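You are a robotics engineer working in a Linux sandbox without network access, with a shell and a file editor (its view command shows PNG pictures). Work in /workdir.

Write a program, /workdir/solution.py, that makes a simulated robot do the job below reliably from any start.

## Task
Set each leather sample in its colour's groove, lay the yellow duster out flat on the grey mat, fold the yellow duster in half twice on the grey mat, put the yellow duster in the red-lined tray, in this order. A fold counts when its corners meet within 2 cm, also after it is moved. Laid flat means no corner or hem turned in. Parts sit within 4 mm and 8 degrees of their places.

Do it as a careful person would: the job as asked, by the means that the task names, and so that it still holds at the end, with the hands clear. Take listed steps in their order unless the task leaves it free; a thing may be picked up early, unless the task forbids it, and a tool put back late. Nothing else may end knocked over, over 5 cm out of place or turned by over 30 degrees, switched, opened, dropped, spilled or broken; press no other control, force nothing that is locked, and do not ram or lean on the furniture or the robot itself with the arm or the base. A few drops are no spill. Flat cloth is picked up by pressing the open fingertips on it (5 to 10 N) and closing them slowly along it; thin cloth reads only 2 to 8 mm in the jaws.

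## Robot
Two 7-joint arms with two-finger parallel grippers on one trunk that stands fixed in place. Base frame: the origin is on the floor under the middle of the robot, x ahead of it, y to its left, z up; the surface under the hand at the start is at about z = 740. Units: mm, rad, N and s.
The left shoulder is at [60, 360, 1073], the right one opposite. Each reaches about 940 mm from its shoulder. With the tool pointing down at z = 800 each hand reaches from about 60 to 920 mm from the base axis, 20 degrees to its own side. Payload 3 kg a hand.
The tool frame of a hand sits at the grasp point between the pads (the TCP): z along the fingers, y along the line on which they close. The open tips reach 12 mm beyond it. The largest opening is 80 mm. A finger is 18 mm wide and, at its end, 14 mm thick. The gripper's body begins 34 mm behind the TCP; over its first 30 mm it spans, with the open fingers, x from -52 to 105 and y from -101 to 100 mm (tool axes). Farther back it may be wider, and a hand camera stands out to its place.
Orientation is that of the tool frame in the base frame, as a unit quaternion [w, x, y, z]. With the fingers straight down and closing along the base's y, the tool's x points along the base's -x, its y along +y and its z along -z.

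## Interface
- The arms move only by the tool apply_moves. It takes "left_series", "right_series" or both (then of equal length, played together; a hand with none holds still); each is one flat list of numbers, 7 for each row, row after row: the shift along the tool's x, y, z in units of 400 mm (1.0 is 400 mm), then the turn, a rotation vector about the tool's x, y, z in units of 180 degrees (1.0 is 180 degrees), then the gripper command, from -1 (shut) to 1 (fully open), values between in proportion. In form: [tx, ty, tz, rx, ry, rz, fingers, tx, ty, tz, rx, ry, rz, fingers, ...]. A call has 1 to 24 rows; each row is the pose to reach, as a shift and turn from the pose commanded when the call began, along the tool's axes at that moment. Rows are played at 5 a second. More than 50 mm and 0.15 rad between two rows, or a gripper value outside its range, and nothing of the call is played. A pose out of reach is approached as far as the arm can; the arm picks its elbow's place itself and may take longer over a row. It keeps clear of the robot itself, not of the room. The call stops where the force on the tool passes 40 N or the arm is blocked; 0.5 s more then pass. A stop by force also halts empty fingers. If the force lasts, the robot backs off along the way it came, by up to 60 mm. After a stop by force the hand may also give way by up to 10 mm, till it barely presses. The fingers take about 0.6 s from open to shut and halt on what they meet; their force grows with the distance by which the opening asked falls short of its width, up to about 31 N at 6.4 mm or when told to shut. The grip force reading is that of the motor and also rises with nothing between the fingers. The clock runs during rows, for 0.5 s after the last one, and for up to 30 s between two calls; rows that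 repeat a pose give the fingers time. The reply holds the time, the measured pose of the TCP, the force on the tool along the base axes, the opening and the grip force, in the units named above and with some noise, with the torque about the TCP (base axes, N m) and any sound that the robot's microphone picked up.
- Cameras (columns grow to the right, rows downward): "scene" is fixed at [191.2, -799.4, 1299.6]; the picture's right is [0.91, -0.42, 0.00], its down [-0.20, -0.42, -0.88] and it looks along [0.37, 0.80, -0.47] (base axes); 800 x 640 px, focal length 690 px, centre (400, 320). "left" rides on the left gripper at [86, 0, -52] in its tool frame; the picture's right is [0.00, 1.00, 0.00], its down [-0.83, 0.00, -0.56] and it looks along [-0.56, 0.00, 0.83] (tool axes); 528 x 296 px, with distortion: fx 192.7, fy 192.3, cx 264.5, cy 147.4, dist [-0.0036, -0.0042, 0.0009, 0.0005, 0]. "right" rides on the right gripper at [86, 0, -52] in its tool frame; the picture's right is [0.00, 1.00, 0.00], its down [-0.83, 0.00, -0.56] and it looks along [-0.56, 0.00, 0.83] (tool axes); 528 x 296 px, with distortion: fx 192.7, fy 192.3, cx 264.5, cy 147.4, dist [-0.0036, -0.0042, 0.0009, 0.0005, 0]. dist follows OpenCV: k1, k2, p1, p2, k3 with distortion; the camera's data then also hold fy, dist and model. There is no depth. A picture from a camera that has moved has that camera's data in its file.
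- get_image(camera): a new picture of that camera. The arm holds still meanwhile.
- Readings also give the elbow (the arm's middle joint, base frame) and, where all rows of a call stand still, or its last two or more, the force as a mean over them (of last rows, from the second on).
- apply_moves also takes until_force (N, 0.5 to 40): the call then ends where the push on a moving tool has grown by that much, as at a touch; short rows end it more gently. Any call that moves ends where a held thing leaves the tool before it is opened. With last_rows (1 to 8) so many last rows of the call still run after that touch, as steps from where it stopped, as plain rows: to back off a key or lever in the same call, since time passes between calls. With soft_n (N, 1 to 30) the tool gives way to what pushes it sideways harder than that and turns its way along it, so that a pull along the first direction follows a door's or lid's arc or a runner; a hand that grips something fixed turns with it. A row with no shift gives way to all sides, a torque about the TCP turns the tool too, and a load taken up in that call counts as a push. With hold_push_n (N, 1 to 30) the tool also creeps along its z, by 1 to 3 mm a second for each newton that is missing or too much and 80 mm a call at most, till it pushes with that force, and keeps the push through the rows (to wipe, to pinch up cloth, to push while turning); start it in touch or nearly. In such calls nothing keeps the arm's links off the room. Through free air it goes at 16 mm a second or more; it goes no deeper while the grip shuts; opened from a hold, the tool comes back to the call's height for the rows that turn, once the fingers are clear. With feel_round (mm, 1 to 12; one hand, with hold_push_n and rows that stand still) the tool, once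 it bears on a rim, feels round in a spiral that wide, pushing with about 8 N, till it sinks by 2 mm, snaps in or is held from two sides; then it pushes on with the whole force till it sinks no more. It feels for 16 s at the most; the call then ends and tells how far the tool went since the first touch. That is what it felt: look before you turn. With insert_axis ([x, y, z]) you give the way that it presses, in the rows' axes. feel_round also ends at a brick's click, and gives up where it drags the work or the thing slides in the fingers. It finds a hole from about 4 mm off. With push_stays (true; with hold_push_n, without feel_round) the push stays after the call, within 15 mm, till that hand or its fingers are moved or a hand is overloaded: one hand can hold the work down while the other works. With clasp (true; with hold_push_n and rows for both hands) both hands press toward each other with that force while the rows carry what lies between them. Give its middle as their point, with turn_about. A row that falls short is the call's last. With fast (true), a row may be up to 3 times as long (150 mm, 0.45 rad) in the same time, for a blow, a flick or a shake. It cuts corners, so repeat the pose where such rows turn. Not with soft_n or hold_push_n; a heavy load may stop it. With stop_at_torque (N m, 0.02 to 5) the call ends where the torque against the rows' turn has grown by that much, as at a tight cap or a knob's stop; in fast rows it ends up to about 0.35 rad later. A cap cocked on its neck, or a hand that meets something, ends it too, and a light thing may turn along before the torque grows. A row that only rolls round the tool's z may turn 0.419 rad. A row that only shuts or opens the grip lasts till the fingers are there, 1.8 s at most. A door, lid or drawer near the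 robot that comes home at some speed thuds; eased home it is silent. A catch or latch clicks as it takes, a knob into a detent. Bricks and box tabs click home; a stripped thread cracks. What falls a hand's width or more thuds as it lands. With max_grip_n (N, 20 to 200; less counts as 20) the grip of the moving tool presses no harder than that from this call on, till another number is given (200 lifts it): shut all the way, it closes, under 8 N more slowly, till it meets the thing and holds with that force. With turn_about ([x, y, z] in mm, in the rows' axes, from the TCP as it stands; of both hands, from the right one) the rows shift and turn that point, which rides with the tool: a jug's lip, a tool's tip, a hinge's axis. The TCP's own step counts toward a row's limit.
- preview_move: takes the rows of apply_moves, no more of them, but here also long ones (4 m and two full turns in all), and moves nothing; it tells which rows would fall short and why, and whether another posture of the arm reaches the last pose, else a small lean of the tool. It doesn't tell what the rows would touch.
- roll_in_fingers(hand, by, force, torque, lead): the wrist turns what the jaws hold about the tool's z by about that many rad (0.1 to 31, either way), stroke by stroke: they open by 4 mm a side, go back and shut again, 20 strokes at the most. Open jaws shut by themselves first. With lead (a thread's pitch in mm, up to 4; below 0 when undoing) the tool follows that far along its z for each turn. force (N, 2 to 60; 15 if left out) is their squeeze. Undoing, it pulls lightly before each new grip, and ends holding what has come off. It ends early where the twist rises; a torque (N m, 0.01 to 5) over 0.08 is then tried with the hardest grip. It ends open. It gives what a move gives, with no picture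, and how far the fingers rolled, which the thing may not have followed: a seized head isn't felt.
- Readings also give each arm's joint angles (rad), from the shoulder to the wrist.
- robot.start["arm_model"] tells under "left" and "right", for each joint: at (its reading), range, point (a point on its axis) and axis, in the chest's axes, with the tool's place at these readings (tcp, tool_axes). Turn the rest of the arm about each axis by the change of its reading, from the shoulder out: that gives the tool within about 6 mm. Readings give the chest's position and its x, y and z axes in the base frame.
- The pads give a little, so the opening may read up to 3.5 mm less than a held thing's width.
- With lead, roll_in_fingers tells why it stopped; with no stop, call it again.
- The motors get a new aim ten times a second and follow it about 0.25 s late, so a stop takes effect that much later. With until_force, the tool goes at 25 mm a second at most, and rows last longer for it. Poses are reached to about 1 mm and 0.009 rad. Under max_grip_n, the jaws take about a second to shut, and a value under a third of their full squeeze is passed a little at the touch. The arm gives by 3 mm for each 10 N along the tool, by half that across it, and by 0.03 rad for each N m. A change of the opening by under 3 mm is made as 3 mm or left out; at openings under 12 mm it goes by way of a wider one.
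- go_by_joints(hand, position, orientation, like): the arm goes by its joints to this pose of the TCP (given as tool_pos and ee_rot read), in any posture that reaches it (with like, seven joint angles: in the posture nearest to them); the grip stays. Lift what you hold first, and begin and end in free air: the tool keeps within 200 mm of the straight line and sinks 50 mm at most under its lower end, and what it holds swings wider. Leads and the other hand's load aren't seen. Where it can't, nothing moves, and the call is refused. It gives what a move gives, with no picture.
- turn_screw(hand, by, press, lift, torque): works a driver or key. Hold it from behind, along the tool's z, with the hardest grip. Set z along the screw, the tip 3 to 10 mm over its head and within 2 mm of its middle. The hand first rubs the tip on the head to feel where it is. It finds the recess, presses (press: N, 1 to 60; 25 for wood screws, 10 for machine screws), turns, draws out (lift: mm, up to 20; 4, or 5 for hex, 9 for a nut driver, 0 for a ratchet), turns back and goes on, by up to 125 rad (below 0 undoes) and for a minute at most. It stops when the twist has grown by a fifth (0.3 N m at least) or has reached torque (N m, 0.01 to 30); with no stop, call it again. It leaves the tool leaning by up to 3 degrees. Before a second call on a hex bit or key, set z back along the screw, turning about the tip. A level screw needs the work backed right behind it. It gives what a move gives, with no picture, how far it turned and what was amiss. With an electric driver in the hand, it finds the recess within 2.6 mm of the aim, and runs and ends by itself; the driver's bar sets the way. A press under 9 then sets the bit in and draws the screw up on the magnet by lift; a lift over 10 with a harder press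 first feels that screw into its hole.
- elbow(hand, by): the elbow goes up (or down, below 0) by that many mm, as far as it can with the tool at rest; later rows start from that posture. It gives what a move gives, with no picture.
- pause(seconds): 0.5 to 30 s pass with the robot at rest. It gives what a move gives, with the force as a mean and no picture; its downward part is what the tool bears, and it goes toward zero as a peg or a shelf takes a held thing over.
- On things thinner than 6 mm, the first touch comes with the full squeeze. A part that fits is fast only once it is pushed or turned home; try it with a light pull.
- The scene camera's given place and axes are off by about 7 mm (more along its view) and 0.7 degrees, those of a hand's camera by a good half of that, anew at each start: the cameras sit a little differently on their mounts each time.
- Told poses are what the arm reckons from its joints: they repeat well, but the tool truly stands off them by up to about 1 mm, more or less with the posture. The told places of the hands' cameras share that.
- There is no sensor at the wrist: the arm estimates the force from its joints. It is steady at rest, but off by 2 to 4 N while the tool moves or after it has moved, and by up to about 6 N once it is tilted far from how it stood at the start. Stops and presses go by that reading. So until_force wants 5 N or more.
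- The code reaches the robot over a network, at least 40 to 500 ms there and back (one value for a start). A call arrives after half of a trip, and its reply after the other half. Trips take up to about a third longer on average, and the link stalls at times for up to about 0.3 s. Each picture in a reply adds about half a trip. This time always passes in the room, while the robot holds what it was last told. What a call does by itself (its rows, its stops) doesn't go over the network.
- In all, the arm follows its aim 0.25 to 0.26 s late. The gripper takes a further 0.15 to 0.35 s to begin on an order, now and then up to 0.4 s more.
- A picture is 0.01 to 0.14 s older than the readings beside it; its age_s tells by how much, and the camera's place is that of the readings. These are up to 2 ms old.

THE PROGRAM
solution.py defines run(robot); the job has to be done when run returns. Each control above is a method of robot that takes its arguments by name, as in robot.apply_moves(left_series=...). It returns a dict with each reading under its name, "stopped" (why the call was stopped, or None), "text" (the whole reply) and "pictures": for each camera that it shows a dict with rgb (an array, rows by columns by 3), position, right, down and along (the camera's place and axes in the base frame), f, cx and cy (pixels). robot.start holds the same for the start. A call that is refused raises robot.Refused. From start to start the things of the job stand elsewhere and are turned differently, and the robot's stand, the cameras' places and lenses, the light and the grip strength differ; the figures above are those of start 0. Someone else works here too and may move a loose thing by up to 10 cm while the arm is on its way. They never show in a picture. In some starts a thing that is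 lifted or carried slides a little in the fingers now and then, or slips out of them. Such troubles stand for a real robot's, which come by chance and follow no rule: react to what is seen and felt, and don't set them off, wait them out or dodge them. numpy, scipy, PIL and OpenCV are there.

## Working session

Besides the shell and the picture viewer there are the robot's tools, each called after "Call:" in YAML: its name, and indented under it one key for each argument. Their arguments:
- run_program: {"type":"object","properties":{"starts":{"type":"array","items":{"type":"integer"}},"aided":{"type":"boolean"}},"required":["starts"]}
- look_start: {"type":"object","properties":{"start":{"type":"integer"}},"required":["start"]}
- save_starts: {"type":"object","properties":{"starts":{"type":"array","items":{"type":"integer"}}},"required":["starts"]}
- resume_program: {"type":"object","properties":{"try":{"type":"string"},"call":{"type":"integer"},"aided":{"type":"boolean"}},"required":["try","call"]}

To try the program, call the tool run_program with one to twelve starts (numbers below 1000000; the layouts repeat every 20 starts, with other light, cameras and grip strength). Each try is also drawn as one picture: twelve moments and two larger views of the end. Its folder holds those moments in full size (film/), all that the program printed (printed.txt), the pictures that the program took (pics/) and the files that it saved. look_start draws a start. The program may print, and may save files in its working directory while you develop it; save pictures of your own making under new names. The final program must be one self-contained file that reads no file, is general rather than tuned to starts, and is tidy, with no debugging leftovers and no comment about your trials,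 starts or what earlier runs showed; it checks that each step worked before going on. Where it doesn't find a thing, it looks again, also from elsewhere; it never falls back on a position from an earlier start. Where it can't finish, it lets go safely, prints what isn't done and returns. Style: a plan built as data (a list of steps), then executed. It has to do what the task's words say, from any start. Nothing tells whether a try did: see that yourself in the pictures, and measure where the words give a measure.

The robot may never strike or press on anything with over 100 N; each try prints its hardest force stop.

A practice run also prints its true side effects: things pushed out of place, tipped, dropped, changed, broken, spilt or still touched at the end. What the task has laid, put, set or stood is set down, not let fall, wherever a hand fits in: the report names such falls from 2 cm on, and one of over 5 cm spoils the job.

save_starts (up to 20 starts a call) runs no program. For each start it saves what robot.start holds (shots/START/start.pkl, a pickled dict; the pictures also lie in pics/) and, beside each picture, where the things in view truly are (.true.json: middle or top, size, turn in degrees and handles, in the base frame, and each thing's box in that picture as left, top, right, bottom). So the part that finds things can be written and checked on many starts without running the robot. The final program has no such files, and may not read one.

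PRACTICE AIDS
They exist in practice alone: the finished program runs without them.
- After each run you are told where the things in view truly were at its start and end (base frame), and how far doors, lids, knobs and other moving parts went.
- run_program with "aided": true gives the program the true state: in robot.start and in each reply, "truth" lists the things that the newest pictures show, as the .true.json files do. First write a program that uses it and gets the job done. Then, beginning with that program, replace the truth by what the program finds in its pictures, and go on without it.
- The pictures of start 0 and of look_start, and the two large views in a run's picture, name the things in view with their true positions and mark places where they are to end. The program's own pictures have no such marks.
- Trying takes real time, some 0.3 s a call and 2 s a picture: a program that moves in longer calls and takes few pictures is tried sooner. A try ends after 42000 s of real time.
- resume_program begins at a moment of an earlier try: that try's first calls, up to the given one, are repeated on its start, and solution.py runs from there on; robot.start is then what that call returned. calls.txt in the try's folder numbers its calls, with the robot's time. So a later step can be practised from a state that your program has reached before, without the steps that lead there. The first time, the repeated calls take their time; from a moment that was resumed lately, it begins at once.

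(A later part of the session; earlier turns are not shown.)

```bash
cd /workdir/src; cat samples.py
```

```text
# ---------------------------------------------------------------- the samples

Hold = namedtuple("Hold", "pose drop")     # a held sample's pose in the hand's level frame; its underside below the TCP


class Sorter:
    """Sets the samples in their grooves, with the right hand."""

    HAND = "right"
    SEARCH_SPOTS = ((-70, -290), (140, -290), (130, -60), (-70, -60), (140, -480), (-70, -480), (30, 120))
    BITE = 4.0          # the fingertips' height over a held sample's underside
    CARRY = 62.0        # the TCP's height over the table while a sample is carried
    OPENING = 16.0

    def __init__(self, site):
        self.site, self.arms = site, site.arms
        self.board = None
        self.dots = None
        self.loose = []     # where loose samples were last seen
        self.stray = None   # the pose of a sample that lies on top of the board
        self.filled = set()
        self.sure = False   # whether the board has been checked since a sample was last handled

    @property
    def empty(self):
        return [number for number in range(len(GROOVE_APEXES)) if number not in self.filled]

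    def look_from(self, pose):
        self.site.travel(self.HAND, pose, self.CARRY)
        return self.arms.look(self.HAND)

    def hand_yaw(self, sample_yaw):
        """The hand's yaw for taking a sample, such that it can turn on to the grooves."""
        def awkward(offset):
            yaws = [yaw_facing(self.HAND, heading(yaw + offset)) for yaw in (sample_yaw, self.board.pose[2])]
            return sum(1000 * (not -105 < yaw < 205) for yaw in yaws) + abs(yaws[0]) + 2 * abs(yaws[1])
        return yaw_facing(self.HAND, heading(sample_yaw + min((90, -90), key=awkward)))

    # ---- the board

    def view_board(self, board):
        """Looks down on the board at its supposed pose. Returns the view, or None if the board isn't there."""
        view = self.look_from(vantage(at(board.pose, board.top), 210, wrap(board.pose[2] + 90, 180)))
        rough = spot_board(view, self.site.table, board.pose)
        if rough is None or length((rough.pose - board.pose)[:2]) > 30:
            return None
        board = board._replace(pose=rough.pose)
        if self.empty:
            board = fit_board(view, board, self.empty, 1.5 * len(self.empty))
        if board is None:
            return None
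        self.board = board
        return view

    def find_board(self):
        """Finds the board, where it was last seen or by looking round, and returns a view of it from above."""
        view = self.board and self.view_board(self.board)
        for spot in self.SEARCH_SPOTS:
            if view is None:
                rough = spot_board(self.look_from(vantage(self.site.point(*spot), 340, 0)), self.site.table)
                view = rough and self.view_board(rough)
        if view is None:
            raise Hitch("the grooved board is not found")
        return view

    def check_board(self):
        """Reads the dots' colours, and sees which grooves hold their samples and whether one lies on the wood."""
        view = self.find_board()
        if self.dots is None:
            self.dots = self.board.dot_tones(view)
        for number, (dot, contents) in enumerate(zip(self.dots, self.board.groove_tones(view))):
            if tone_gap(dot, GROOVE_TONE) > 0.3:
                there = np.all(tone_gap(contents, dot) < tone_gap(contents, GROOVE_TONE))
                self.filled = self.filled | {number} if there else self.filled - {number}
        self.stray = spot_stray(view, self.board)
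        if self.stray is not None:
            self.filled -= {number for number in self.filled
                            if length((self.board.groove(number)[0] - self.stray)[:2]) < 12}
        self.sure = True
        print('check', sorted(self.filled), 'stray %.2f' % spot_stray.info)  #DBG

    def seated(self, count):
        return self.sure and self.stray is None and len(self.filled) >= count

    # ---- finding a sample

    def is_loose(self, sample):
        off_board = square_distance(local(sample.pose, self.board.pose), BOARD_HALF_SIZE) > 3
        return off_board and sample.quality > 0.75 and min(faded_gap(sample.tone, dot) for dot in self.dots) < 0.25

    def find_samples(self):
        """Looks round till as many loose samples are seen as there are empty grooves."""
        site, seen = self.site, []
        for count, spot in enumerate(self.SEARCH_SPOTS, 1):
            view = self.look_from(vantage(site.point(*spot), 340, 0))
            if site.leaflet is None:
                site.leaflet = spot_leaflet(view, site.mat, site.table)
            seen += filter(self.is_loose, spot_samples(view, site.mat, site.table, view.eye, 640))
            seen.sort(key=lambda sample: -sample.quality)
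            seen = [one for i, one in enumerate(seen)
                    if all(length((one.pose - other.pose)[:2]) > 15 for other in seen[:i])]
            if len(seen) >= len(self.empty) and count > 1:
                break
        self.loose = [sample.pose for sample in seen]
        print('seen', len(seen), count, site.leaflet)  #DBG
        if not self.loose:
            raise Hitch("no loose sample is found")

    def room(self, pose):
        """How far the hand would stay from the leaflet when it takes this sample."""
        return self.site.clearance(self.grasp(pose).pos, self.grasp(pose).turn)

    def close_look(self, pose):
        """Measures the sample last seen at the pose, from straight over it. Returns it and its groove's number."""
        site = self.site
        for _ in range(3):
            yaw = self.hand_yaw(pose[2])
            over = site.clear_of_leaflet(at(pose[:2] + 12 * heading(yaw), site.table + 85))
            view = self.look_from(To(over, (yaw, 0, 0), self.OPENING))
            sample = fit_sample(view, pose, site.mat, site.table)
            if not (sample and self.is_loose(sample)):
                near = filter(self.is_loose, spot_samples(view, site.mat, site.table, pose, 360))
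                sample = min(near, key=lambda sample: length((sample.pose - pose)[:2]), default=None)
            if sample is None:
                break
            pose, change = sample.pose, sample.pose - pose
            if length(change[:2]) < 12 and abs(wrap(change[2])) < 12:
                self.loose = [other for other in self.loose if length((other - pose)[:2]) > 15]
                return pose, int(np.argmin(tone_gap(sample.tone, self.dots)))
        raise Hitch("a sample is not where it was seen")

    def rake(self, pose):
        """Draws a sample away from the leaflet with the shut fingertips. Returns where to look for it."""
        site, arms, hand = self.site, self.arms, self.HAND
        spine = local(placed(arc_points(np.linspace(-1, 1, 44) * SAMPLE_HALF_LENGTH), pose), site.leaflet)
        hooks = [vec(spine[np.abs(spine[:, 1] - y) < 17, 0].max() + 14, y) for y in spine[:, 1]]
        hook = min(hooks, key=lambda hook: 10 * max(hook[0] + 10, 0) + abs(hook[1] - spine[:, 1].mean()))
        hook[0] = min(hook[0], -9)
        pull = min(30 - self.room(pose), 75) * heading(site.leaflet[2])
        turn = (site.leaflet[2], -11, 0)
        start = at(placed(hook, site.leaflet), site.table + MAT_THICKNESS + 2.7) - TIP * attitude(turn)[:, 2]
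        site.travel(hand, To(start + (0, 0, 16), turn, 0), self.CARRY)
        arms.go(hand, To(start), step=3, until_force=6)
        arms.go(hand, To(arms.pos(hand) - at(pull, 0)), step=5, until_force=12)
        print('rake', hook, pull, arms.pos(hand) - start)  #DBG
        arms.go(hand, To(arms.pos(hand) + at(2 * unit(pull), 20)))
        return pose - np.r_[0.7 * pull, 0]

    def next_sample(self):
        """The pose of a loose sample that the hand can take, and its groove's number."""
        if not self.loose:
            self.find_samples()
        self.loose.sort(key=lambda pose: (min(self.room(pose), 15), -length((pose - self.board.pose)[:2])))
        pose, number = self.close_look(self.loose.pop())
        for _ in range(4):
            if self.room(pose) > 6:
                return pose, number
            pose, number = self.close_look(self.rake(pose))
        raise Hitch("a sample lies too close to the leaflet")

    # ---- picking up

    def grasp(self, pose):
        site = self.site
        height = ground_under(pose, site.mat, site.table) + self.BITE + TIP
        return To(at(pose, height), (self.hand_yaw(pose[2]), 0, 0), self.OPENING)

    def take(self, grasp):
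        """Lowers the open fingers to the grasp, or as far as they go, shuts them and lifts what they hold."""
        site, arms, hand = self.site, self.arms, self.HAND
        site.travel(hand, grasp._replace(pos=grasp.pos + (0, 0, 14)), self.CARRY)
        arms.go(hand, grasp, step=4, until_force=7)
        short = arms.pos(hand)[2] - grasp.pos[2]
        self.sure = False
        arms.go(hand, To(grip=4), To(grip=0))
        if not 1.5 < arms.width(hand) < 12:
            raise Hitch("the fingers did not close on the sample")
        lifted = at(grasp.pos, site.table + self.CARRY)
        arms.go(hand, To(lifted), To(site.clear_of_leaflet(lifted)), step=20)
        return short

    def pick(self, pose):
        """Takes a sample by its middle, and measures how it sits in the fingers."""
        site, arms, hand = self.site, self.arms, self.HAND
        grasp = self.grasp(pose)
        drop = TIP + self.BITE + self.take(grasp)
        frame = np.r_[arms.pos(hand)[:2], arms.turn(hand)[0]]

        def posed(change):
            yaw = frame[2] + wrap(pose[2] - grasp.turn[0]) + math.degrees(change[0] / ARC_RADIUS)
            grip = frame[:2] + change[1] * leftward(heading(frame[2]))
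            return np.r_[grip - placed(arc_points(change[0]), vec(0, 0, yaw)), yaw]

        seen = fit_outline(arms.look(hand), site.mat, site.table, arms.pos(hand)[2] - drop, posed, 2)
        held = seen.pose if seen and seen.quality > 0.6 else posed(np.zeros(2))
        hold = Hold(np.r_[local(held, frame), held[2] - frame[2]], drop)
        print('hold', hold.pose.round(1), '%.1f' % drop, seen and round(seen.quality, 2), end=' ')  #DBG
        return hold

    def take_off_board(self):
        """Moves the stray sample from the board to the mat, where it can be taken properly."""
        grasp = self.grasp(self.stray)
        self.take(To(at(grasp.pos, self.board.top + TIP + 1.5), grasp.turn, 22))
        self.let_go()

    # ---- setting down

    def over_groove(self, number, hold, height, aside=0.0):
        """The hand's pose that has the held sample's underside at that height over the top of its groove."""
        groove, top = self.board.groove(number)
        yaw = yaw_facing(self.HAND, heading(groove[2] - hold.pose[2]))
        spot = placed(vec(aside, 0), groove) - placed(hold.pose[:2], vec(0, 0, yaw))
        return To(at(spot, top + height + hold.drop), (yaw, 0, 0))

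    def aim(self, number, hold):
        """Holds the sample beside its groove and measures the board from there; False if the board has moved."""
        view = self.look_from(self.over_groove(number, hold, 14, aside=11))
        rough = spot_board(view, self.site.table, self.board.pose)
        board = rough and np.array_equal(rough.pose, self.board.pose) and fit_board(view, self.board, self.empty, 1.0)
        print('aim %.2f' % spot_board.info, board and (board.pose - self.board.pose).round(1), *fit_board.info, end=' ')  #DBG
        self.board = board or self.board
        return bool(board)

    def insert(self, number, hold):
        arms, hand = self.arms, self.HAND
        if not self.aim(number, hold):
            self.find_board()
            self.aim(number, hold)
        home = self.over_groove(number, hold, TIP + 1.2 - hold.drop)
        arms.go(hand, self.over_groove(number, hold, 8), self.over_groove(number, hold, 3))
        arms.go(hand, home, step=2, until_force=5)
        print('short %.1f' % (arms.pos(hand)[2] - home.pos[2]), 'w', arms.width(hand), end=' ')  #DBG
        if arms.pos(hand)[2] > home.pos[2] + 2.2 or arms.width(hand) < 1.5:
            raise Hitch("the sample did not go into its groove")
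        self.release()
        self.filled.add(number)

    def release(self):
        here = self.arms.pos(self.HAND)
        self.arms.go(self.HAND, To(here + (0, 0, 0.5), grip=12), To(here + (0, 0, 20)))

    def let_go(self):
        """Sets down on the mat whatever the hand holds, and leaves the hand open in free air."""
        site, arms, hand = self.site, self.arms, self.HAND
        if arms.grip[hand] < 8 and 1.5 < arms.width(hand) < 14:
            spots = [site.point(x, y) for x in (60, 0, 120) for y in (-60, 0, 60)]
            others = self.loose + [self.board.pose]
            spot = max(spots, key=lambda spot: min(min(length(spot[:2] - other[:2]) for other in others), 170))
            turn = (arms.turn(hand)[0], 0, 0)
            site.travel(hand, To(spot + (0, 0, TIP + 14), turn), self.CARRY)
            arms.go(hand, To(spot + (0, 0, TIP + 1)), step=2, until_force=5)
            self.release()
            self.loose = []
        here = arms.pos(hand)
        arms.go(hand, To(at(here, max(here[2], site.table + self.CARRY)), grip=self.OPENING))

    def set_next(self):
        """Sets one more sample in its groove, and checks the board."""
        if not self.sure:
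            self.check_board()
        if self.stray is not None:
            self.take_off_board()
        elif self.empty:
            pose, number = self.next_sample()
            print(NAMES[number][:3], 't %.0f' % self.arms.reading['time_s'], end=' ')  #DBG
            self.filled.discard(number)
            self.insert(number, self.pick(pose))
        self.check_board()
```

```bash
cd /workdir/dev; cat lib0.py
```

```text
import math, pickle, time, traceback
import cv2
import numpy as np
from scipy.spatial.transform import Rotation as Rot

DOWN = np.diag([-1.0, 1.0, -1.0])
def rz(a): return Rot.from_rotvec([0, 0, math.radians(a)]).as_matrix()
def ry(a): return Rot.from_rotvec([0, math.radians(a), 0]).as_matrix()
def rx(a): return Rot.from_rotvec([math.radians(a), 0, 0]).as_matrix()
def down(yaw=0.0, pitch=0.0, roll=0.0):
    return rz(yaw) @ ry(pitch) @ rx(roll) @ DOWN
def V(*a): return np.array(a, float)

class Bot:
    def __init__(self, robot):
        self.robot = robot
        self.last = robot.start
        self.grip = {s: (robot.start[s + '_gripper_width'] if robot.start[s+'_gripper_width']>12 else 0) for s in ('left', 'right')}
        self.n = 0
        self.verbose = True
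    def pos(self, s): return np.array(self.last[s + '_tool_pos'], float)
    def rot(self, s):
        w, x, y, z = self.last[s + '_ee_rot']
        return Rot.from_quat([x, y, z, w]).as_matrix()
    def width(self, s): return self.last[s + '_gripper_width']
    def force(self, s): return np.array(self.last[s + '_ft_force'])
    def show(self, tag=''):
        r = self.last
        print(tag, 't', r['time_s'], 'stop', r['stopped'], *[f"\n   {s} {r[s+'_tool_pos']} q {r[s+'_ee_rot']} F {r[s+'_ft_force']} w {r[s+'_gripper_width']} g {r[s+'_grasp_force']} j {r[s+'_joint angles']}" for s in ('left', 'right')])
    def dense(self, paths, step, turn):
        n = max(len(p) for p in paths.values())
        cur = {s: (self.pos(s), self.rot(s), self.grip[s]) for s in paths}
        out = {s: [] for s in paths}
        for i in range(n):
            nxt = {}
            k = 1
            for s, p in paths.items():
                w = list(p[min(i, len(p) - 1)]) + [None] * 3
                nxt[s] = tuple(c if x is None else (np.array(x, float) if j < 2 else x) for j, (x, c) in enumerate(zip(w[:3], cur[s])))
                a = Rot.from_matrix(cur[s][1].T @ nxt[s][1]).magnitude()
                k = max(k, math.ceil(np.linalg.norm(nxt[s][0] - cur[s][0]) / step), math.ceil(a / turn))
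            for s in paths:
                rv = Rot.from_matrix(cur[s][1].T @ nxt[s][1]).as_rotvec()
                for j in range(1, k + 1):
                    f = j / k
                    out[s].append((cur[s][0] + f * (nxt[s][0] - cur[s][0]), cur[s][1] @ Rot.from_rotvec(f * rv).as_matrix(), cur[s][2] + f * (nxt[s][2] - cur[s][2])))
            cur = nxt
        return out
    def rows(self, s, poses):
        p0, r0 = self.pos(s), self.rot(s)
        out = []
        for p, r, g in poses:
            out += list(r0.T @ (p - p0) / 400) + list(Rot.from_matrix(r0.T @ r).as_rotvec() / math.pi) + [float(np.clip(g / 40 - 1, -1, 1))]
        return [float(x) for x in out]
    def play(self, paths, step=40.0, turn=0.13, **kw):
        d = self.dense(paths, step, turn)
        n = len(next(iter(d.values())))
        per = math.ceil(n / math.ceil(n / (24 if turn<0.125 else 22)))
        for i in range(0, n, per):
            args = {s + '_series': self.rows(s, d[s][i:i + per]) for s in d}
            self.last = self.robot.apply_moves(**args, **kw)
            for s in d: self.grip[s] = d[s][i:i + per][-1][2]
            if self.last['stopped']:
                if 'as much as was asked' not in self.last['stopped']: print('STOPPED', self.last['time_s'], [f.name+':'+str(f.lineno) for f in traceback.extract_stack()[-4:-1]], self.last['stopped'][:90])
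                return False
        return True
    def go(self, s, *way, **kw): return self.play({s: list(way)}, **kw)
    def look(self, cam, tag=None):
        r = self.robot.get_image(camera=cam)
        p = r['pictures'][cam]
        if tag:
            d = dict(p); d['reading'] = {k: v for k, v in self.last.items() if k not in ('pictures',)}; d['truth'] = r.get('truth')
            pickle.dump(d, open(f'{tag}.pkl', 'wb'))
        return p
    def truth(self, name, r=None):
        t = (r or self.last).get('truth') or []
        for x in t:
            if x['name'] == name: return x
def aim(zdir, xdir):
    z = np.array(zdir, float); z /= np.linalg.norm(z)
    x = np.array(xdir, float); x -= z * (x @ z); x /= np.linalg.norm(x)
    return np.array([x, np.cross(z, x), z]).T
def dus(b, tag=''):
    t = b.truth('yellow duster')
    print(tag, 'T', t and (t['own_corners'], t['lies_open'], t['top_z']))
    return t
MAT = 742.0
def view(target, dist, yaw, pitch=22.0):
    R = rz(yaw) @ ry(pitch) @ DOWN
    d = R @ V(-math.sin(math.radians(23)), 0, math.cos(math.radians(23)))
    return (np.array(target, float) - dist * d - R @ V(86, 0, -52), R)
def sync(b):
    b.last = b.robot.pause(seconds=0.5)
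    for s in ('left','right'): b.grip[s] = b.width(s) if b.width(s) > 12 else 0
def corners(b, tag=''):
    t = dus(b, tag); return np.array(t['own_corners'])
def shut(b, sides, n=8, push=7, to=0):
    paths = {}
    for s in sides:
        p, R, g = b.pos(s), b.rot(s), b.grip[s]
        paths[s] = [(p + V(0, 0, -0.15 * (i % 2)), R, g + (to - g) * min(1, (i + 1) / n)) for i in range(n + 3)]
    b.play(paths, hold_push_n=push)
def pinch(b, targets, opening=40, z=MAT):
    b.play({s: [(V(p[0], p[1], z + 70), R, opening), (V(p[0], p[1], z + 19),)] for s, (p, R) in targets.items()})
    for s, (p, R) in targets.items():
        b.go(s, (V(p[0], p[1], z + 5), R), until_force=5, step=5)
    shut(b, list(targets)); b.show('pinched')
def shut(b, sides, n=2, push=7, to=0):
    paths = {}
    for s in sides:
        p, R, g = b.pos(s), b.rot(s), b.grip[s]
        paths[s] = [(p, R, g + (to - g) * min(1, (i + 1) / n)) for i in range(n)]
    b.play(paths, hold_push_n=push)
def unit(v): v=np.array(v,float); return v/np.linalg.norm(v)
def flat(v): return V(v[0],v[1],0)
def show2(b, tag=''):
    r=b.last; print(tag, r['time_s'], *[(r[s+'_tool_pos'], r[s+'_gripper_width'], r[s+'_grasp_force'], r[s+'_ft_force']) for s in ('left','right')])
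def pinch(b, targets, opening=40, z=MAT):
    b.play({s: [(V(p[0], p[1], z + 70), R, opening), (V(p[0], p[1], z + 15),)] for s, (p, R) in targets.items()})
    shut(b, list(targets)); show2(b, 'pinched')
def edge_pinch(b, Pr, Pl, inner, a=20, d=20, opening=30):
    e = unit(flat(Pl-Pr)); n = V(-e[1], e[0], 0); n *= np.sign(n@(inner-Pr))
    phi = math.degrees(math.atan2(-e[0], e[1]))
    pinch(b, {'right': (Pr+a*e+d*n, down(90+phi)), 'left': (Pl-a*e+d*n, down(-90+phi))}, opening)
    return e, n
def pair(x, y, z, D, g=None, pitch=0):
    return {'left': (V(x, y+D/2, z), ry(pitch)@down(-90), g), 'right': (V(x, y-D/2, z), ry(pitch)@down(90), g)}
def both(b, *ws, **kw): return b.play({s: [w[s] for w in ws] for s in ('left','right')}, **kw)
def overview(b, tag):
    b.play({'left':[(b.pos('left')+V(0,0,70),),view((520,60,MAT),400,0)+(80,)], 'right':[(b.pos('right')+V(0,0,70),),(V(480,-330,950),None,80)]})
    b.look('left',tag); sync(b); return corners(b, tag)
def pinch(b, targets, opening=40, z=MAT, n=3):
    b.play({s: [(V(p[0], p[1], z + 70), R, opening), (V(p[0], p[1], z + 19),)] for s, (p, R) in targets.items()})
    for s, (p, R) in targets.items():
        f0 = b.force(s)
        b.go(s, (V(p[0], p[1], z + 7), R), until_force=5, step=4); print(s, 'touch', b.pos(s), f0, b.force(s))
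        g = b.grip[s]; p = b.pos(s)
        b.go(s, *[(p, R, x) for x in [g] + list(np.linspace(g, 0, n + 1)[1:])], hold_push_n=7); print(s, 'shut', b.last['time_s'], b.pos(s), b.force(s), b.width(s), b.last[s+'_grasp_force'])
def yaw_for(s, out):
    a = math.degrees(math.atan2(-out[1], -out[0]))
    lo = -125 if s == 'right' else -235
    return (a - lo) % 360 + lo
def scoop(b, jobs, tag=None, gap=12, press=1.2, z=MAT):
    # jobs: side -> (edge point, inward normal, camera direction, hem length)
    W = {}
    for s, (P, n, out, h) in jobs.items():
        R = down(yaw_for(s, out)); o = h + gap
        W[s] = (flat(P) + n * (h - o / 2), R, o, n)
    b.play({s: [(V(*b.pos(s)[:2], max(b.pos(s)[2], z + 60)),), (p + V(0,0,z+60), R, o), (p + V(0,0,z+19),)] for s, (p, R, o, n) in W.items()})
    for s, (p, R, o, n) in W.items():
        b.go(s, (p + V(0,0,z+7), R), until_force=5, step=4); q = b.pos(s) - V(0,0,press); print(s, 'touch', b.pos(s))
        ws = list(np.arange(o, 0, -4.0)[1:]) + [0, 0]
        rows = [(q + n*(o-w)/2*0.85 + V(0,0,max(0,(14-w)/14*6.5)), R, w) for w in ws]
        if tag:
            k = sum(w >= 13 for w in ws)
            b.go(s, *rows[:k]); b.look(s, tag+s[0]+'0'); b.go(s, *[(r[0]+V(0,0,press*0),)+r[1:] for r in rows[k:]]); b.look(s, tag+s[0]+'1')
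        else: b.go(s, *rows)
        print(s, 'shut', b.pos(s), b.force(s), b.width(s), b.last[s+'_grasp_force'])
def leaned(n, deg):
    # the finger on the -n side goes lower
    return Rot.from_rotvec(np.cross(n, V(0,0,1))*math.radians(deg)).as_matrix()
def scoop(b, jobs, tag=None, gap=10, press=1.5, z=MAT, lean=2.5, rise_at=12):
    W = {}
    for s, (P, n, out, h) in jobs.items():
        R = leaned(n, lean) @ down(yaw_for(s, out)); o = h + gap
        W[s] = (flat(P) + n * (h - o / 2) - flat(R[:,2])*12, R, o, n)
    b.play({s: [(V(*b.pos(s)[:2], max(b.pos(s)[2], z + 50)),), (p + V(0,0,z+50), R, o), (p + V(0,0,z+20),)] for s, (p, R, o, n) in W.items()})
    for s, (p, R, o, n) in W.items():
        b.go(s, (p + V(0,0,z+7), R), until_force=5, step=4); q = b.pos(s) - V(0,0,press); zt=b.pos(s)[2]
        ws = list(np.arange(o, 0, -4.0)[1:]) + [0, 0]
        k = math.tan(math.radians(lean))
        rows = [(q + n*(o-w)/2*0.85 + V(0,0,-(o-w)/2*k + max(0,(rise_at-w)/rise_at*7.5)), R, w) for w in ws]
        b.go(s, *rows)
        if tag: b.look(s, tag+s[0])
        print(tag, s, 'touch', zt, 'shut', b.pos(s), b.force(s), b.width(s), b.last[s+'_grasp_force'])
def nip(b, jobs, tag=None, press=1.5, z=MAT, rise_at=15, lean=0.0, follow=0.0):
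    # jobs: side -> (centre, closing direction, camera direction, opening)
    W = {}
    for s, (P, n, out, o) in jobs.items():
        R = leaned(n, lean) @ down(yaw_for(s, out))
        W[s] = (flat(P), R, o, n)
    b.play({s: [(V(*b.pos(s)[:2], max(b.pos(s)[2], z + 50)),), (p + V(0,0,z+50), R, o), (p + V(0,0,z+21),)] for s, (p, R, o, n) in W.items()})
    for s, (p, R, o, n) in W.items():
        b.go(s, (p + V(0,0,z+7), R), until_force=5, step=4); q = b.pos(s) - V(0,0,press); zt=b.pos(s)[2]
        ws = list(np.arange(o, 0, -4.0)[1:]) + [0, 0]
        rows = [(q + n*(o-w)/2*follow + (R[:,0]*0.6*(-1)**i if not follow else 0) + V(0,0,max(0,(rise_at-w)/rise_at*7)), R, w) for i,w in enumerate(ws)]
        t=b.last['time_s']; b.go(s, *rows)
        if tag: b.look(s, tag+s[0]+'0')
        print(tag, s, 'touch', zt, 'shut %.1f'%(b.last['time_s']-t), b.pos(s), b.force(s), b.width(s), b.last[s+'_grasp_force'])
def oview(b, tag):
    b.play({'left':[(b.pos('left')+V(0,0,70),),view((520,60,MAT),330,0)+(80,)], 'right':[(b.pos('right')+V(0,0,70),),(V(480,-330,950),None,80)]})
    b.look('left',tag); sync(b); return corners(b, tag)
def nip1(b, s, P, out, o=44, press=1.5, z=MAT, rise_at=15, tag=None, drift=None, rise=7):
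    R = down(yaw_for(s, out)); p = flat(P)
    b.go(s, (V(*b.pos(s)[:2], max(b.pos(s)[2], z + 45)),), (p + V(0,0,z+45), R, o), (p + V(0,0,z+21),))
    b.go(s, (p + V(0,0,z+7), R), until_force=5, step=4); q = b.pos(s) - V(0,0,press); zt=b.pos(s)[2]; tq=np.array(b.last[s+'_torque'])@R[:,0]
    ws = list(np.arange(o, 0, -4.0)[1:]) + [0, 0]
    dr = V(0,0,0) if drift is None else drift
    rows = [(q + dr*(o-w)/2 + R[:,0]*0.6*(-1)**i + V(0,0,max(0,(rise_at-w)/rise_at*rise)), R, w) for i,w in enumerate(ws)]
    b.go(s, *rows)
    if tag: b.look(s, tag+s[0]+'0')
    print(tag, s, 'touch', zt, 'tq %.2f'%tq, 'w', b.width(s))
    return b.width(s) > 0.7
def tr(b, tag=''):
    b.look('scene'); sync(b); return corners(b, tag)
def nip1(b, s, P, out, o=44, press=1.0, z=MAT, rise_at=20, tag=None, drift=None, rise=8, tilt=0, dw=4.0):
    R = rz(yaw_for(s, out)) @ ry(tilt) @ DOWN; p = flat(P) - flat(R[:,2])*12
    b.go(s, (V(*b.pos(s)[:2], max(b.pos(s)[2], z + 45)),), (p + V(0,0,z+45), R, o), (p + V(0,0,z+24),))
    b.go(s, (p + V(0,0,z+7), R), until_force=5, step=4); q = b.pos(s) - V(0,0,press); zt=b.pos(s)[2]
    ws = list(np.arange(o, 0, -dw)[1:]) + [0, 0]
    dr = V(0,0,0) if drift is None else drift
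    rows = [(q + dr*(o-w)/2 + R[:,0]*0.6*(-1)**i*(drift is None) + V(0,0,max(0,(rise_at-w)/rise_at*rise)), R, w) for i,w in enumerate(ws)]
    ok = b.go(s, *rows)
    if tag: b.look(s, tag+s[0]+'0')
    print(tag, s, 'touch', zt, 'w', b.width(s))
    return ok and 0.7 < b.width(s) < 9
def sides(c): return np.round([np.linalg.norm((c[i]-c[i-1])[:2]) for i in range(4)])
def spread(b, s, to, z=MAT, press=1.0, drift=None, first=12):
    p=b.pos(s); R=b.rot(s)
    b.go(s,(V(p[0],p[1],z+22),R,first))
    b.go(s,(V(p[0],p[1],z+7),R), until_force=5, step=4); q=b.pos(s)-V(0,0,press); zt=b.pos(s)[2]
    dr = V(0,0,0) if drift is None else drift
    ws=np.linspace(first,to,9)[1:]
    b.go(s,*[(q+dr*(i+1)/8+R[:,0]*0.6*(-1)**i,R,w) for i,w in enumerate(ws)],(q+dr+R[:,0]*0.6,),(q+dr-R[:,0]*0.6,),(q+dr+V(0,0,25),))
    return zt
def tc(b): 
    t=b.truth('yellow duster'); return np.array(t['own_corners']), t['top_z'], t['lies_open']
def nip1(b, s, P, out, o=44, press=1.0, z=MAT, rise_at=20, tag=None, drift=None, rise=8, tilt=0, dw=4.0, hover=45):
    R = rz(yaw_for(s, out)) @ ry(tilt) @ DOWN; p = flat(P) - flat(R[:,2])*12
    b.go(s, (V(*b.pos(s)[:2], max(b.pos(s)[2], z + hover)),), (p + V(0,0,z+hover), R, o), (p + V(0,0,z+24),))
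    b.go(s, (p + V(0,0,z+7), R), until_force=5, step=4); q = b.pos(s) - V(0,0,press); b.zt=b.pos(s)[2]
    ws = list(np.arange(o, 0, -dw)[1:]) + [0, 0]
    dr = V(0,0,0) if drift is None else drift
    rows = [(q + dr*(o-w)/2 + R[:,0]*0.6*(-1)**i*(drift is None) + V(0,0,max(0,(rise_at-w)/rise_at*rise)), R, w) for i,w in enumerate(ws)]
    ok = b.go(s, *rows)
    if tag: b.look(s, tag+s[0]+'0')
    return ok and 0.7 < b.width(s) < 9
def touch(b, s, p, R, z):
    for k in range(4):
        b.go(s, (V(p[0],p[1],z+7), R), until_force=5, step=4)
        if b.pos(s)[2] < z+18: break
    return b.pos(s)
def nip1(b, s, P, out, o=44, press=1.0, z=MAT, rise_at=20, tag=None, drift=None, rise=8, tilt=0, dw=4.0, hover=45):
    R = rz(yaw_for(s, out)) @ ry(tilt) @ DOWN; p = flat(P) - flat(R[:,2])*12
    b.go(s, (V(*b.pos(s)[:2], max(b.pos(s)[2], z + hover)),), (p + V(0,0,z+hover), R, o), (p + V(0,0,z+24),))
    q = touch(b,s,p,R,z) - V(0,0,press); b.zt=b.pos(s)[2]
    ws = list(np.arange(o, 0, -dw)[1:]) + [0, 0]
    dr = V(0,0,0) if drift is None else drift
    rows = [(q + dr*(o-w)/2 + R[:,0]*0.6*(-1)**i*(drift is None) + V(0,0,max(0,(rise_at-w)/rise_at*rise)), R, w) for i,w in enumerate(ws)]
    ok = b.go(s, *rows)
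    if tag: b.look(s, tag+s[0]+'0')
    return ok and 0.7 < b.width(s) < 18
def lay_round(b, c, i, j, tag, C=V(517,60,0), inset=36, extra=20):
    # i: left corner, j: right corner
    e = unit(flat(c[i]-c[j])); n = V(e[1],-e[0],0); n *= np.sign(n@(c.mean(0)-c[i]))
    for s,k,d in (('left',i,e),('right',j,-e)):
        if not nip1(b,s,c[k]-18*d+inset*n,d,44,tag=tag): print('MISS',s,b.width(s)); return False
    D=min(np.linalg.norm(b.pos('left')-b.pos('right'))+3,258); u=-np.sign(n[0])
    def pr(x,z,g=None,D=D): return pair(C[0]+u*x,C[1],z,D,g)
    end=148-inset-22-extra
    both(b,pr(70,830),pr(-20,950),pr(end-290,1020),step=30); print(tag,'hang',tc(b))
    both(b,pr(end-20,782),pr(end+12,776),step=22)
    both(b,pr(end+4,764),pr(end+4,764,12),step=6)
    for s in ('left','right'): b.look(s,tag+s[0]+'1')
    Q={s:touch(b,s,b.pos(s),b.rot(s),MAT)-V(0,0,1) for s in ('left','right')}
    R={s:b.rot(s) for s in Q}; sg={'left':1,'right':-1}
    b.play({s:[(Q[s]+V(u*(22+extra)*f,sg[s]*4*f,0),R[s],12+44*f) for f in np.linspace(0,1,12)[1:]]+[(Q[s]+V(u*(23+extra),sg[s]*4,0),),(Q[s]+V(u*(24+extra),sg[s]*4,0),),(Q[s]+V(u*(24+extra),sg[s]*4,25),)] for s in Q})
    for s in ('left','right'): b.look(s,tag+s[0]+'2')
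    c,top,op=tc(b); print(tag,c.tolist(),sides(c),top,op,b.last['time_s']); return True
def touch(b, s, p, R, z):
    for k in range(4):
        b.go(s, (V(p[0],p[1],z+9), R), until_force=5, step=2)
        if b.pos(s)[2] < z+17: break
    return b.pos(s)
def slide(b, c, i, j, dist, tag, z=MAT, apart=6):
    e = unit(flat(c[i]-c[j])); n = V(e[1],-e[0],0); n *= np.sign(n@(c.mean(0)-c[i]))
    W={s:(flat(c[k])-18*d+22*n, down(yaw_for(s,d)),d) for s,k,d in (('left',i,e),('right',j,-e))}
    b.play({s:[(V(*b.pos(s)[:2],max(b.pos(s)[2],z+50)),),(p+V(0,0,z+50),R,0),(p+V(0,0,z+20),)] for s,(p,R,d) in W.items()})
    Q={s:touch(b,s,p,R,z)-V(0,0,0.5) for s,(p,R,d) in W.items()}
    b.play({s:[(Q[s]-n*10+d*apart,R),(Q[s]-n*dist+d*apart,),(Q[s]-n*dist+d*apart+V(0,0,25),)] for s,(p,R,d) in W.items()},step=8)
    c,top,op=tc(b); print(tag,c.tolist(),sides(c),top,op,b.last['time_s']); return c
def lay_round(b, c, i, j, tag, C=V(517,60,0), over=30):
    e = unit(flat(c[i]-c[j])); n = V(e[1],-e[0],0); n *= np.sign(n@(c.mean(0)-c[i]))
    for s,k,d in (('left',i,e),('right',j,-e)):
        if not nip1(b,s,c[k]-16*d+12*n,d,44,tag=tag,drift=0.75*n): print('MISS',s,b.width(s)); return False
    D=min(np.linalg.norm(b.pos('left')-b.pos('right'))+2,262); u=-np.sign(n[0])
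    def pr(x,z,g=None,D=D): return pair(C[0]+u*x,C[1],z,D,g)
    end=148-30+over
    both(b,pr(70,830),pr(-20,950),pr(end-330,1035),step=30)
    both(b,pr(end-40,778),pr(end,763),step=22)
    both(b,pr(end+2,763,15),pr(end+4,763,40),pr(end+30,761,60),pr(end+45,761,60),pr(end+45,790,60),step=10)
    for s in ('left','right'): b.look(s,tag+s[0]+'1')
    c,top,op=tc(b); print(tag,c.tolist(),sides(c),top,op,b.last['time_s']); return True
def gaps(c): 
    return np.round([np.linalg.norm(c[i]-c[j]) for i,j in ((0,3),(1,2),(0,1),(2,3),(0,2),(1,3))])
def rep(b,tag):
    c,top,op=tc(b); print(tag,c.astype(int).tolist(),gaps(c),top,op,b.last['time_s']); return c
def fold1(b,c,C=V(517,60,0),u=1,o=46):
    k=np.argsort(c[:,1]); Rm=c[k[:2]].mean(0); Lm=c[k[2:]].mean(0); e=unit(flat(Lm-Rm))
    b.play({'left':[(V(520,260,850),down(-90))], 'right':[(V(520,-200,850),down(90))]})
    for s,P,d in (('left',Lm,e),('right',Rm,-e)):
        if not nip1(b,s,P-18*d,d,o,tag='b'): print('MISS',s,b.width(s)); return False
    D=np.linalg.norm(b.pos('left')-b.pos('right'))-1
    def pr(x,z,g=None,D=D): return pair(C[0]+u*x,C[1],z,D,g)
    b.play({s:[(V(*b.pos(s)[:2],905),)] for s in ('left','right')},step=20)
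    both(b,pr(-130,905),pr(-130,904),step=20); rep(b,'hang')
    both(b,pr(10,778),pr(55,763),step=15); rep(b,'laid')
    both(b,pr(57,763,15),pr(59,763,40),pr(85,762,60),pr(100,762,60),pr(100,790,60),step=10)
    b.look('left','bl3'); b.look('right','br3'); rep(b,'fold1'); return True
def tilted(s,out,tilt=-12): return rz(yaw_for(s,out))@ry(tilt)@DOWN
def fold2(b,c,hem='left',C=V(517,60,0),u=1,o=48,back=14,tag='c',W=149):
    other='right' if hem=='left' else 'left'
    k=np.argsort(c[:,1]); Rm=c[k[:2]].mean(0); Lm=c[k[2:]].mean(0); e=unit(flat(Lm-Rm)); n=V(e[1],-e[0],0)
    H=flat(Rm+Lm)/2; R=tilted(hem,-n); R2=tilted(other,n)
    b.play({hem:[(V(400,260,850) if hem=='left' else V(400,-200,850),R)], other:[(V(620,-200,900) if hem=='left' else V(620,260,900),R2)]})
    p=H+20*n-flat(R[:,2])*12
    b.go(hem,(p+V(0,0,MAT+45),R,o),(p+V(0,0,MAT+22),)); q=touch(b,hem,p,R,MAT+2); print('zt',q[2])
    q=q-V(0,0,1); b.go(hem,(q,),(q+back*n,),(q+(back+1)*n,),(q+(back+2)*n,),(q+(back+2)*n+V(0,0,10),),step=4); b.look(hem,tag+'p'); rep(b,'pushed')
    ok=nip1(b,hem,H+11*n,-n,o,tag=tag,tilt=-12,hover=24,z=MAT+1); print(b.zt,b.width(hem)); rep(b,'pinched')
    if not ok: return False
    ok=nip1(b,other,H+(W-14)*n,n,o,tag=tag,tilt=-12,hover=40,z=MAT+2); print(b.zt,b.width(other)); rep(b,'pinched')
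    if not ok: return False
    D=np.linalg.norm(b.pos('left')-b.pos('right'))-1; print('D',D)
    def pr(y,z,g=None): return {hem:(V(C[0]-D/2,C[1]+u*y,z),tilted(hem,V(-1,0,0)),g),other:(V(C[0]+D/2,C[1]+u*y,z),tilted(other,V(1,0,0)),g)}
    b.play({s:[(V(*b.pos(s)[:2],905),)] for s in ('left','right')},step=20)
    both(b,pr(-130,905),pr(-130,904),step=20); rep(b,'hang'); b.look('scene',tag+'_s')
    both(b,pr(10,781),pr(55,767),step=15); rep(b,'laid')
    both(b,pr(57,767,15),pr(59,767,40),pr(85,767,60),pr(100,767,60),pr(100,795,60),step=10)
    b.look('left',tag+'l3'); b.look('right',tag+'r3'); rep(b,'fold2')
    b.play({s:[(b.pos(s)+V(0,90 if s=='left' else -200,80),)] for s in ('left','right')})
    return True
def transfer(b,P,n,T=V(435,366,744),tag='d'):
    # P: middle of the folded edge, n: inward normal
    if not nip1(b,'left',P+12*n,V(-1,0,0)+0*n,48,tag=tag,drift=0.75*n,z=MAT+4,rise_at=24,rise=9): print('MISS',b.width('left')); return False
    print(b.zt,b.width('left')); rep(b,'pinched'); R=down(0)
    def at(y,z,g=None): return (V(T[0],T[1]+y,z),R,g)
    b.go('left',(V(*(b.pos('left')+50*n)[:2],860),),(V(*(b.pos('left')+60*n)[:2],925),),at(-125,925),step=20); rep(b,'hang'); b.look('scene',tag+'_s'); b.look('left',tag+'l1')
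    b.go('left',at(-110,895),at(20,785),at(52,770),step=12); rep(b,'laid')
    b.go('left',at(53,770,15),at(54,770,36),at(60,770,36),at(60,820,36),step=10); b.look('left',tag+'l3')
    b.go('left',view(T,260,0)+(80,)); b.look('left','t'); rep(b,'tray')
def transfer(b,P,n,T=V(435,366,744),tag='d'):
    if not nip1(b,'left',P+12*n,V(0,1,0),48,tag=tag,drift=0.75*n,z=MAT+4,rise_at=24,rise=9): print('MISS',b.width('left')); return False
    print(b.zt,b.width('left')); rep(b,'pinched'); R=down(-90)
    def at(x,z,g=None): return (V(T[0]+x,T[1],z),R,g)
    b.go('left',(V(*(b.pos('left')+50*n)[:2],860),),(V(*(b.pos('left')+60*n)[:2],935),),step=20); rep(b,'hang'); b.look('scene',tag+'_s'); b.look('left',tag+'l1')
    b.go('left',at(-120,935),at(-105,895),step=25);b.look('scene',tag+'_s2'); b.go('left',at(20,785),at(52,770),step=12); rep(b,'laid')
    b.go('left',at(53,770,15),at(54,770,36),at(60,770,36),at(60,820,36),step=10); b.look('left',tag+'l3')
    b.go('left',view(T,260,0)+(80,)); b.look('left','t'); rep(b,'tray')
def scoop2(b, s, P, n, out, span=42, gap=12, lean=2.3, press=1.5, z=MAT, tag=None, rise_at=24, rise=9):
    R = leaned(n, lean) @ down(yaw_for(s, out)); o=span+gap; p = flat(P) + n*(span-o/2) - flat(R[:,2])*12
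    b.go(s, (V(*b.pos(s)[:2], max(b.pos(s)[2], z + 55)),), (p + V(0,0,z+55), R, o), (p + V(0,0,z+24),))
    q = touch(b,s,p,R,z+1) - V(0,0,press); b.zt=b.pos(s)[2]
    ws = list(np.arange(o, 0, -4.0)[1:]) + [0, 0]; k=math.tan(math.radians(lean))
    rows = [(q + n*(o-w)/2*0.9 + V(0,0,-(o-w)/2*k+max(0,(rise_at-w)/rise_at*rise)), R, w) for i,w in enumerate(ws)]
    k=sum(w>=22 for w in ws); b.go(s,*rows[:k]); b.look(s,tag+s[0]+'a'); dz=V(0,0,rows[k-1][0][2]-b.pos(s)[2]); rows=[(r[0]-dz,)+r[1:] for r in rows[k:]]
    ok = b.go(s, *rows)
    if tag: b.look(s, tag+s[0]+'0')
    return ok and 0.7 < b.width(s) < 22
def transfer(b,P,n,T=V(435,366,744),tag='d'):
    if not scoop2(b,'left',P,n,V(0,1,0),tag=tag,rise_at=10,rise=6): print('MISS',b.width('left')); return False
    print(b.zt,b.width('left')); rep(b,'pinched'); R=down(-90)
    def at(x,z,g=None): return (V(T[0]+x,T[1],z),R,g)
    b.go('left',(V(*(b.pos('left')+50*n)[:2],860),),(V(*(b.pos('left')+60*n)[:2],925),),step=20); rep(b,'hang'); b.look('scene',tag+'_s'); b.look('left',tag+'l1')
    b.go('left',at(-110,925),at(-95,890),step=25);b.look('scene',tag+'_s2'); b.go('left',at(20,785),at(50,770),step=12); rep(b,'laid')
    b.go('left',at(51,770,20),at(52,770,40),at(58,770,40),at(58,820,40),step=10); b.look('left',tag+'l3')
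    b.go('left',view(T,260,0)+(80,)); b.look('left','t'); rep(b,'tray')
def tp(c,D,g=None,yaw=0,tilt=-13):
    d=rz(yaw)@V(0,1,0)
    return {'left':(V(*c)+d*D/2,rz(-90+yaw)@ry(tilt)@DOWN,g),'right':(V(*c)-d*D/2,rz(90+yaw)@ry(tilt)@DOWN,g)}
def fold2(b,c,C=V(517,60,0),o=48,back=14,tag='c',W=149,taut=2):
    hem,other='left','right'
    k=np.argsort(c[:,1]); Rm=c[k[:2]].mean(0); Lm=c[k[2:]].mean(0); e=unit(flat(Lm-Rm)); n=V(e[1],-e[0],0)
    H=flat(Rm+Lm)/2; R=tilted(hem,-n,-13); R2=tilted(other,n,-13)
    b.play({hem:[(V(400,260,850),R)], other:[(V(620,-200,900),R2)]})
    if back:
        p=H+20*n-flat(R[:,2])*12
        b.go(hem,(p+V(0,0,MAT+45),R,o),(p+V(0,0,MAT+22),)); q=touch(b,hem,p,R,MAT+2)-V(0,0,1)
        b.go(hem,(q,),(q+back*n,),(q+(back+1)*n,),(q+(back+2)*n,),(q+(back+2)*n+V(0,0,10),),step=4); b.look(hem,tag+'p')
    ok=nip1(b,hem,H+12*n,-n,o,tag=tag,tilt=-13,hover=24,z=MAT+1); print(b.zt,b.width(hem))
    if not ok: return False
    ok=nip1(b,other,H+(W-12)*n,n,o,tag=tag,tilt=-13,hover=40,z=MAT+2); print(b.zt,b.width(other)); rep(b,'pinched')
    if not ok: return False
    D=np.linalg.norm(b.pos('left')-b.pos('right'))+taut; print('D',D); m=(b.pos('left')+b.pos('right'))/2
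    def pr(x,z,g=None): return tp((C[0]+x,C[1],z),D,g)
    both(b,tp((m[0],m[1],905),D,yaw=90),step=20)
    both(b,*[tp((m[0]+(C[0]-130-m[0])*f,C[1],905),D,yaw=90*(1-f)) for f in np.linspace(0,1,16)[1:]],pr(-130,904)); rep(b,'hang'); b.look('scene',tag+'_s')
    both(b,pr(10,781),pr(55,764),step=15); rep(b,'laid')
    both(b,pr(55,764,15),pr(55,764,40),pr(55,765,40),pr(55,810,40),step=10)
    b.look('left',tag+'l3'); b.look('right',tag+'r3'); rep(b,'fold2')
    b.last=b.robot.pause(seconds=1.5)
    return D
def regrasp(b,c,D,span=24,gap=14,lean=2.0,tag='d'):
    n=V(-1,0,0); o=span+gap; W=tp(flat(c)+n*(span-o/2),D)
    W={s:(p,leaned(n,lean)@R) for s,(p,R,g) in W.items()}
    b.play({s:[(p+V(0,0,MAT+55),R,o),(p+V(0,0,MAT+24),)] for s,(p,R) in W.items()})
    Q={s:touch(b,s,p,R,MAT+2)-V(0,0,1) for s,(p,R) in W.items()}; print([q[2] for q in Q.values()])
    ws=list(np.linspace(o,8,9)[1:])
    b.play({s:[(Q[s]+n*(o-w)/2*0.9,R,w) for w in ws]+[(Q[s]+n*((o-8)/2*0.9+i),R,8) for i in (1,0,1)]+[(Q[s]+n*((o-8)/2*0.9+2)+V(0,0,z),R,0) for z in (2,5,7,8)] for s,(p,R) in W.items()})
    for s in W: b.look(s,tag+s[0]+'0')
    print(b.width('left'),b.width('right')); rep(b,'regrasp')
def carry(b,D,T=V(435,366,744),tag='d'):
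    m=(b.pos('left')+b.pos('right'))/2
    def pr(x,z,g=None): return tp((T[0]+x,T[1],z),D,g)
    both(b,tp((m[0]-60,m[1],850),D),tp((m[0]-90,m[1],930),D),step=20); rep(b,'hang'); b.look('scene',tag+'_s')
    both(b,pr(-110,930),pr(-100,900),step=25); both(b,pr(20,785),pr(52,768),step=12); rep(b,'laid'); print(b.pos('right'))
    both(b,pr(53,768,20),pr(54,768,36),pr(60,768,36),pr(60,830,36),step=10)
    b.play({'left':[view(T,260,0)+(80,)],'right':[(V(480,-100,900),)]}); b.look('left','t'); rep(b,'tray')
def nip1(b, s, P, out, o=44, press=1.0, z=MAT, tag=None, drift=None, tilt=0, hover=45):
    R = rz(yaw_for(s, out)) @ ry(tilt) @ DOWN; p = flat(P) - flat(R[:,2])*12
    b.go(s, (V(*b.pos(s)[:2], max(b.pos(s)[2], z + hover)),), (p + V(0,0,z+hover), R, o), (p + V(0,0,z+22),))
    q = touch(b,s,p,R,z) - V(0,0,press); b.zt=b.pos(s)[2]
    ws = list(np.linspace(o, 10, 1+round((o-10)/4))[1:]) + [10,10,0,0,0,0]; up=[0]*(len(ws)-4)+[3,6,8,9]
    dr = V(0,0,0) if drift is None else drift
    rows = [(q + dr*(o-w)/2 + R[:,0]*0.6*(-1)**i + V(0,0,up[i]), R, w) for i,w in enumerate(ws)]
    ok = b.go(s, *rows)
    if tag: b.look(s, tag+s[0]+'0')
    return ok and 0.7 < b.width(s) < 18
```

```bash
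cd /workdir/src; ./build.sh core.py sight.py board.py site.py samples.py shape.py debug.py x2.py; ls ../runs | tail -20
```

```text
built
023_start0
024_start0
025_start0
026_start0
027_start0
028_start0
029_start0
030_start0
031_start0
031_start13
031_start17
031_start6
032_start1
032_start13
032_start17
032_start6
033_start11
033_start17
033_start19
033_start6
```

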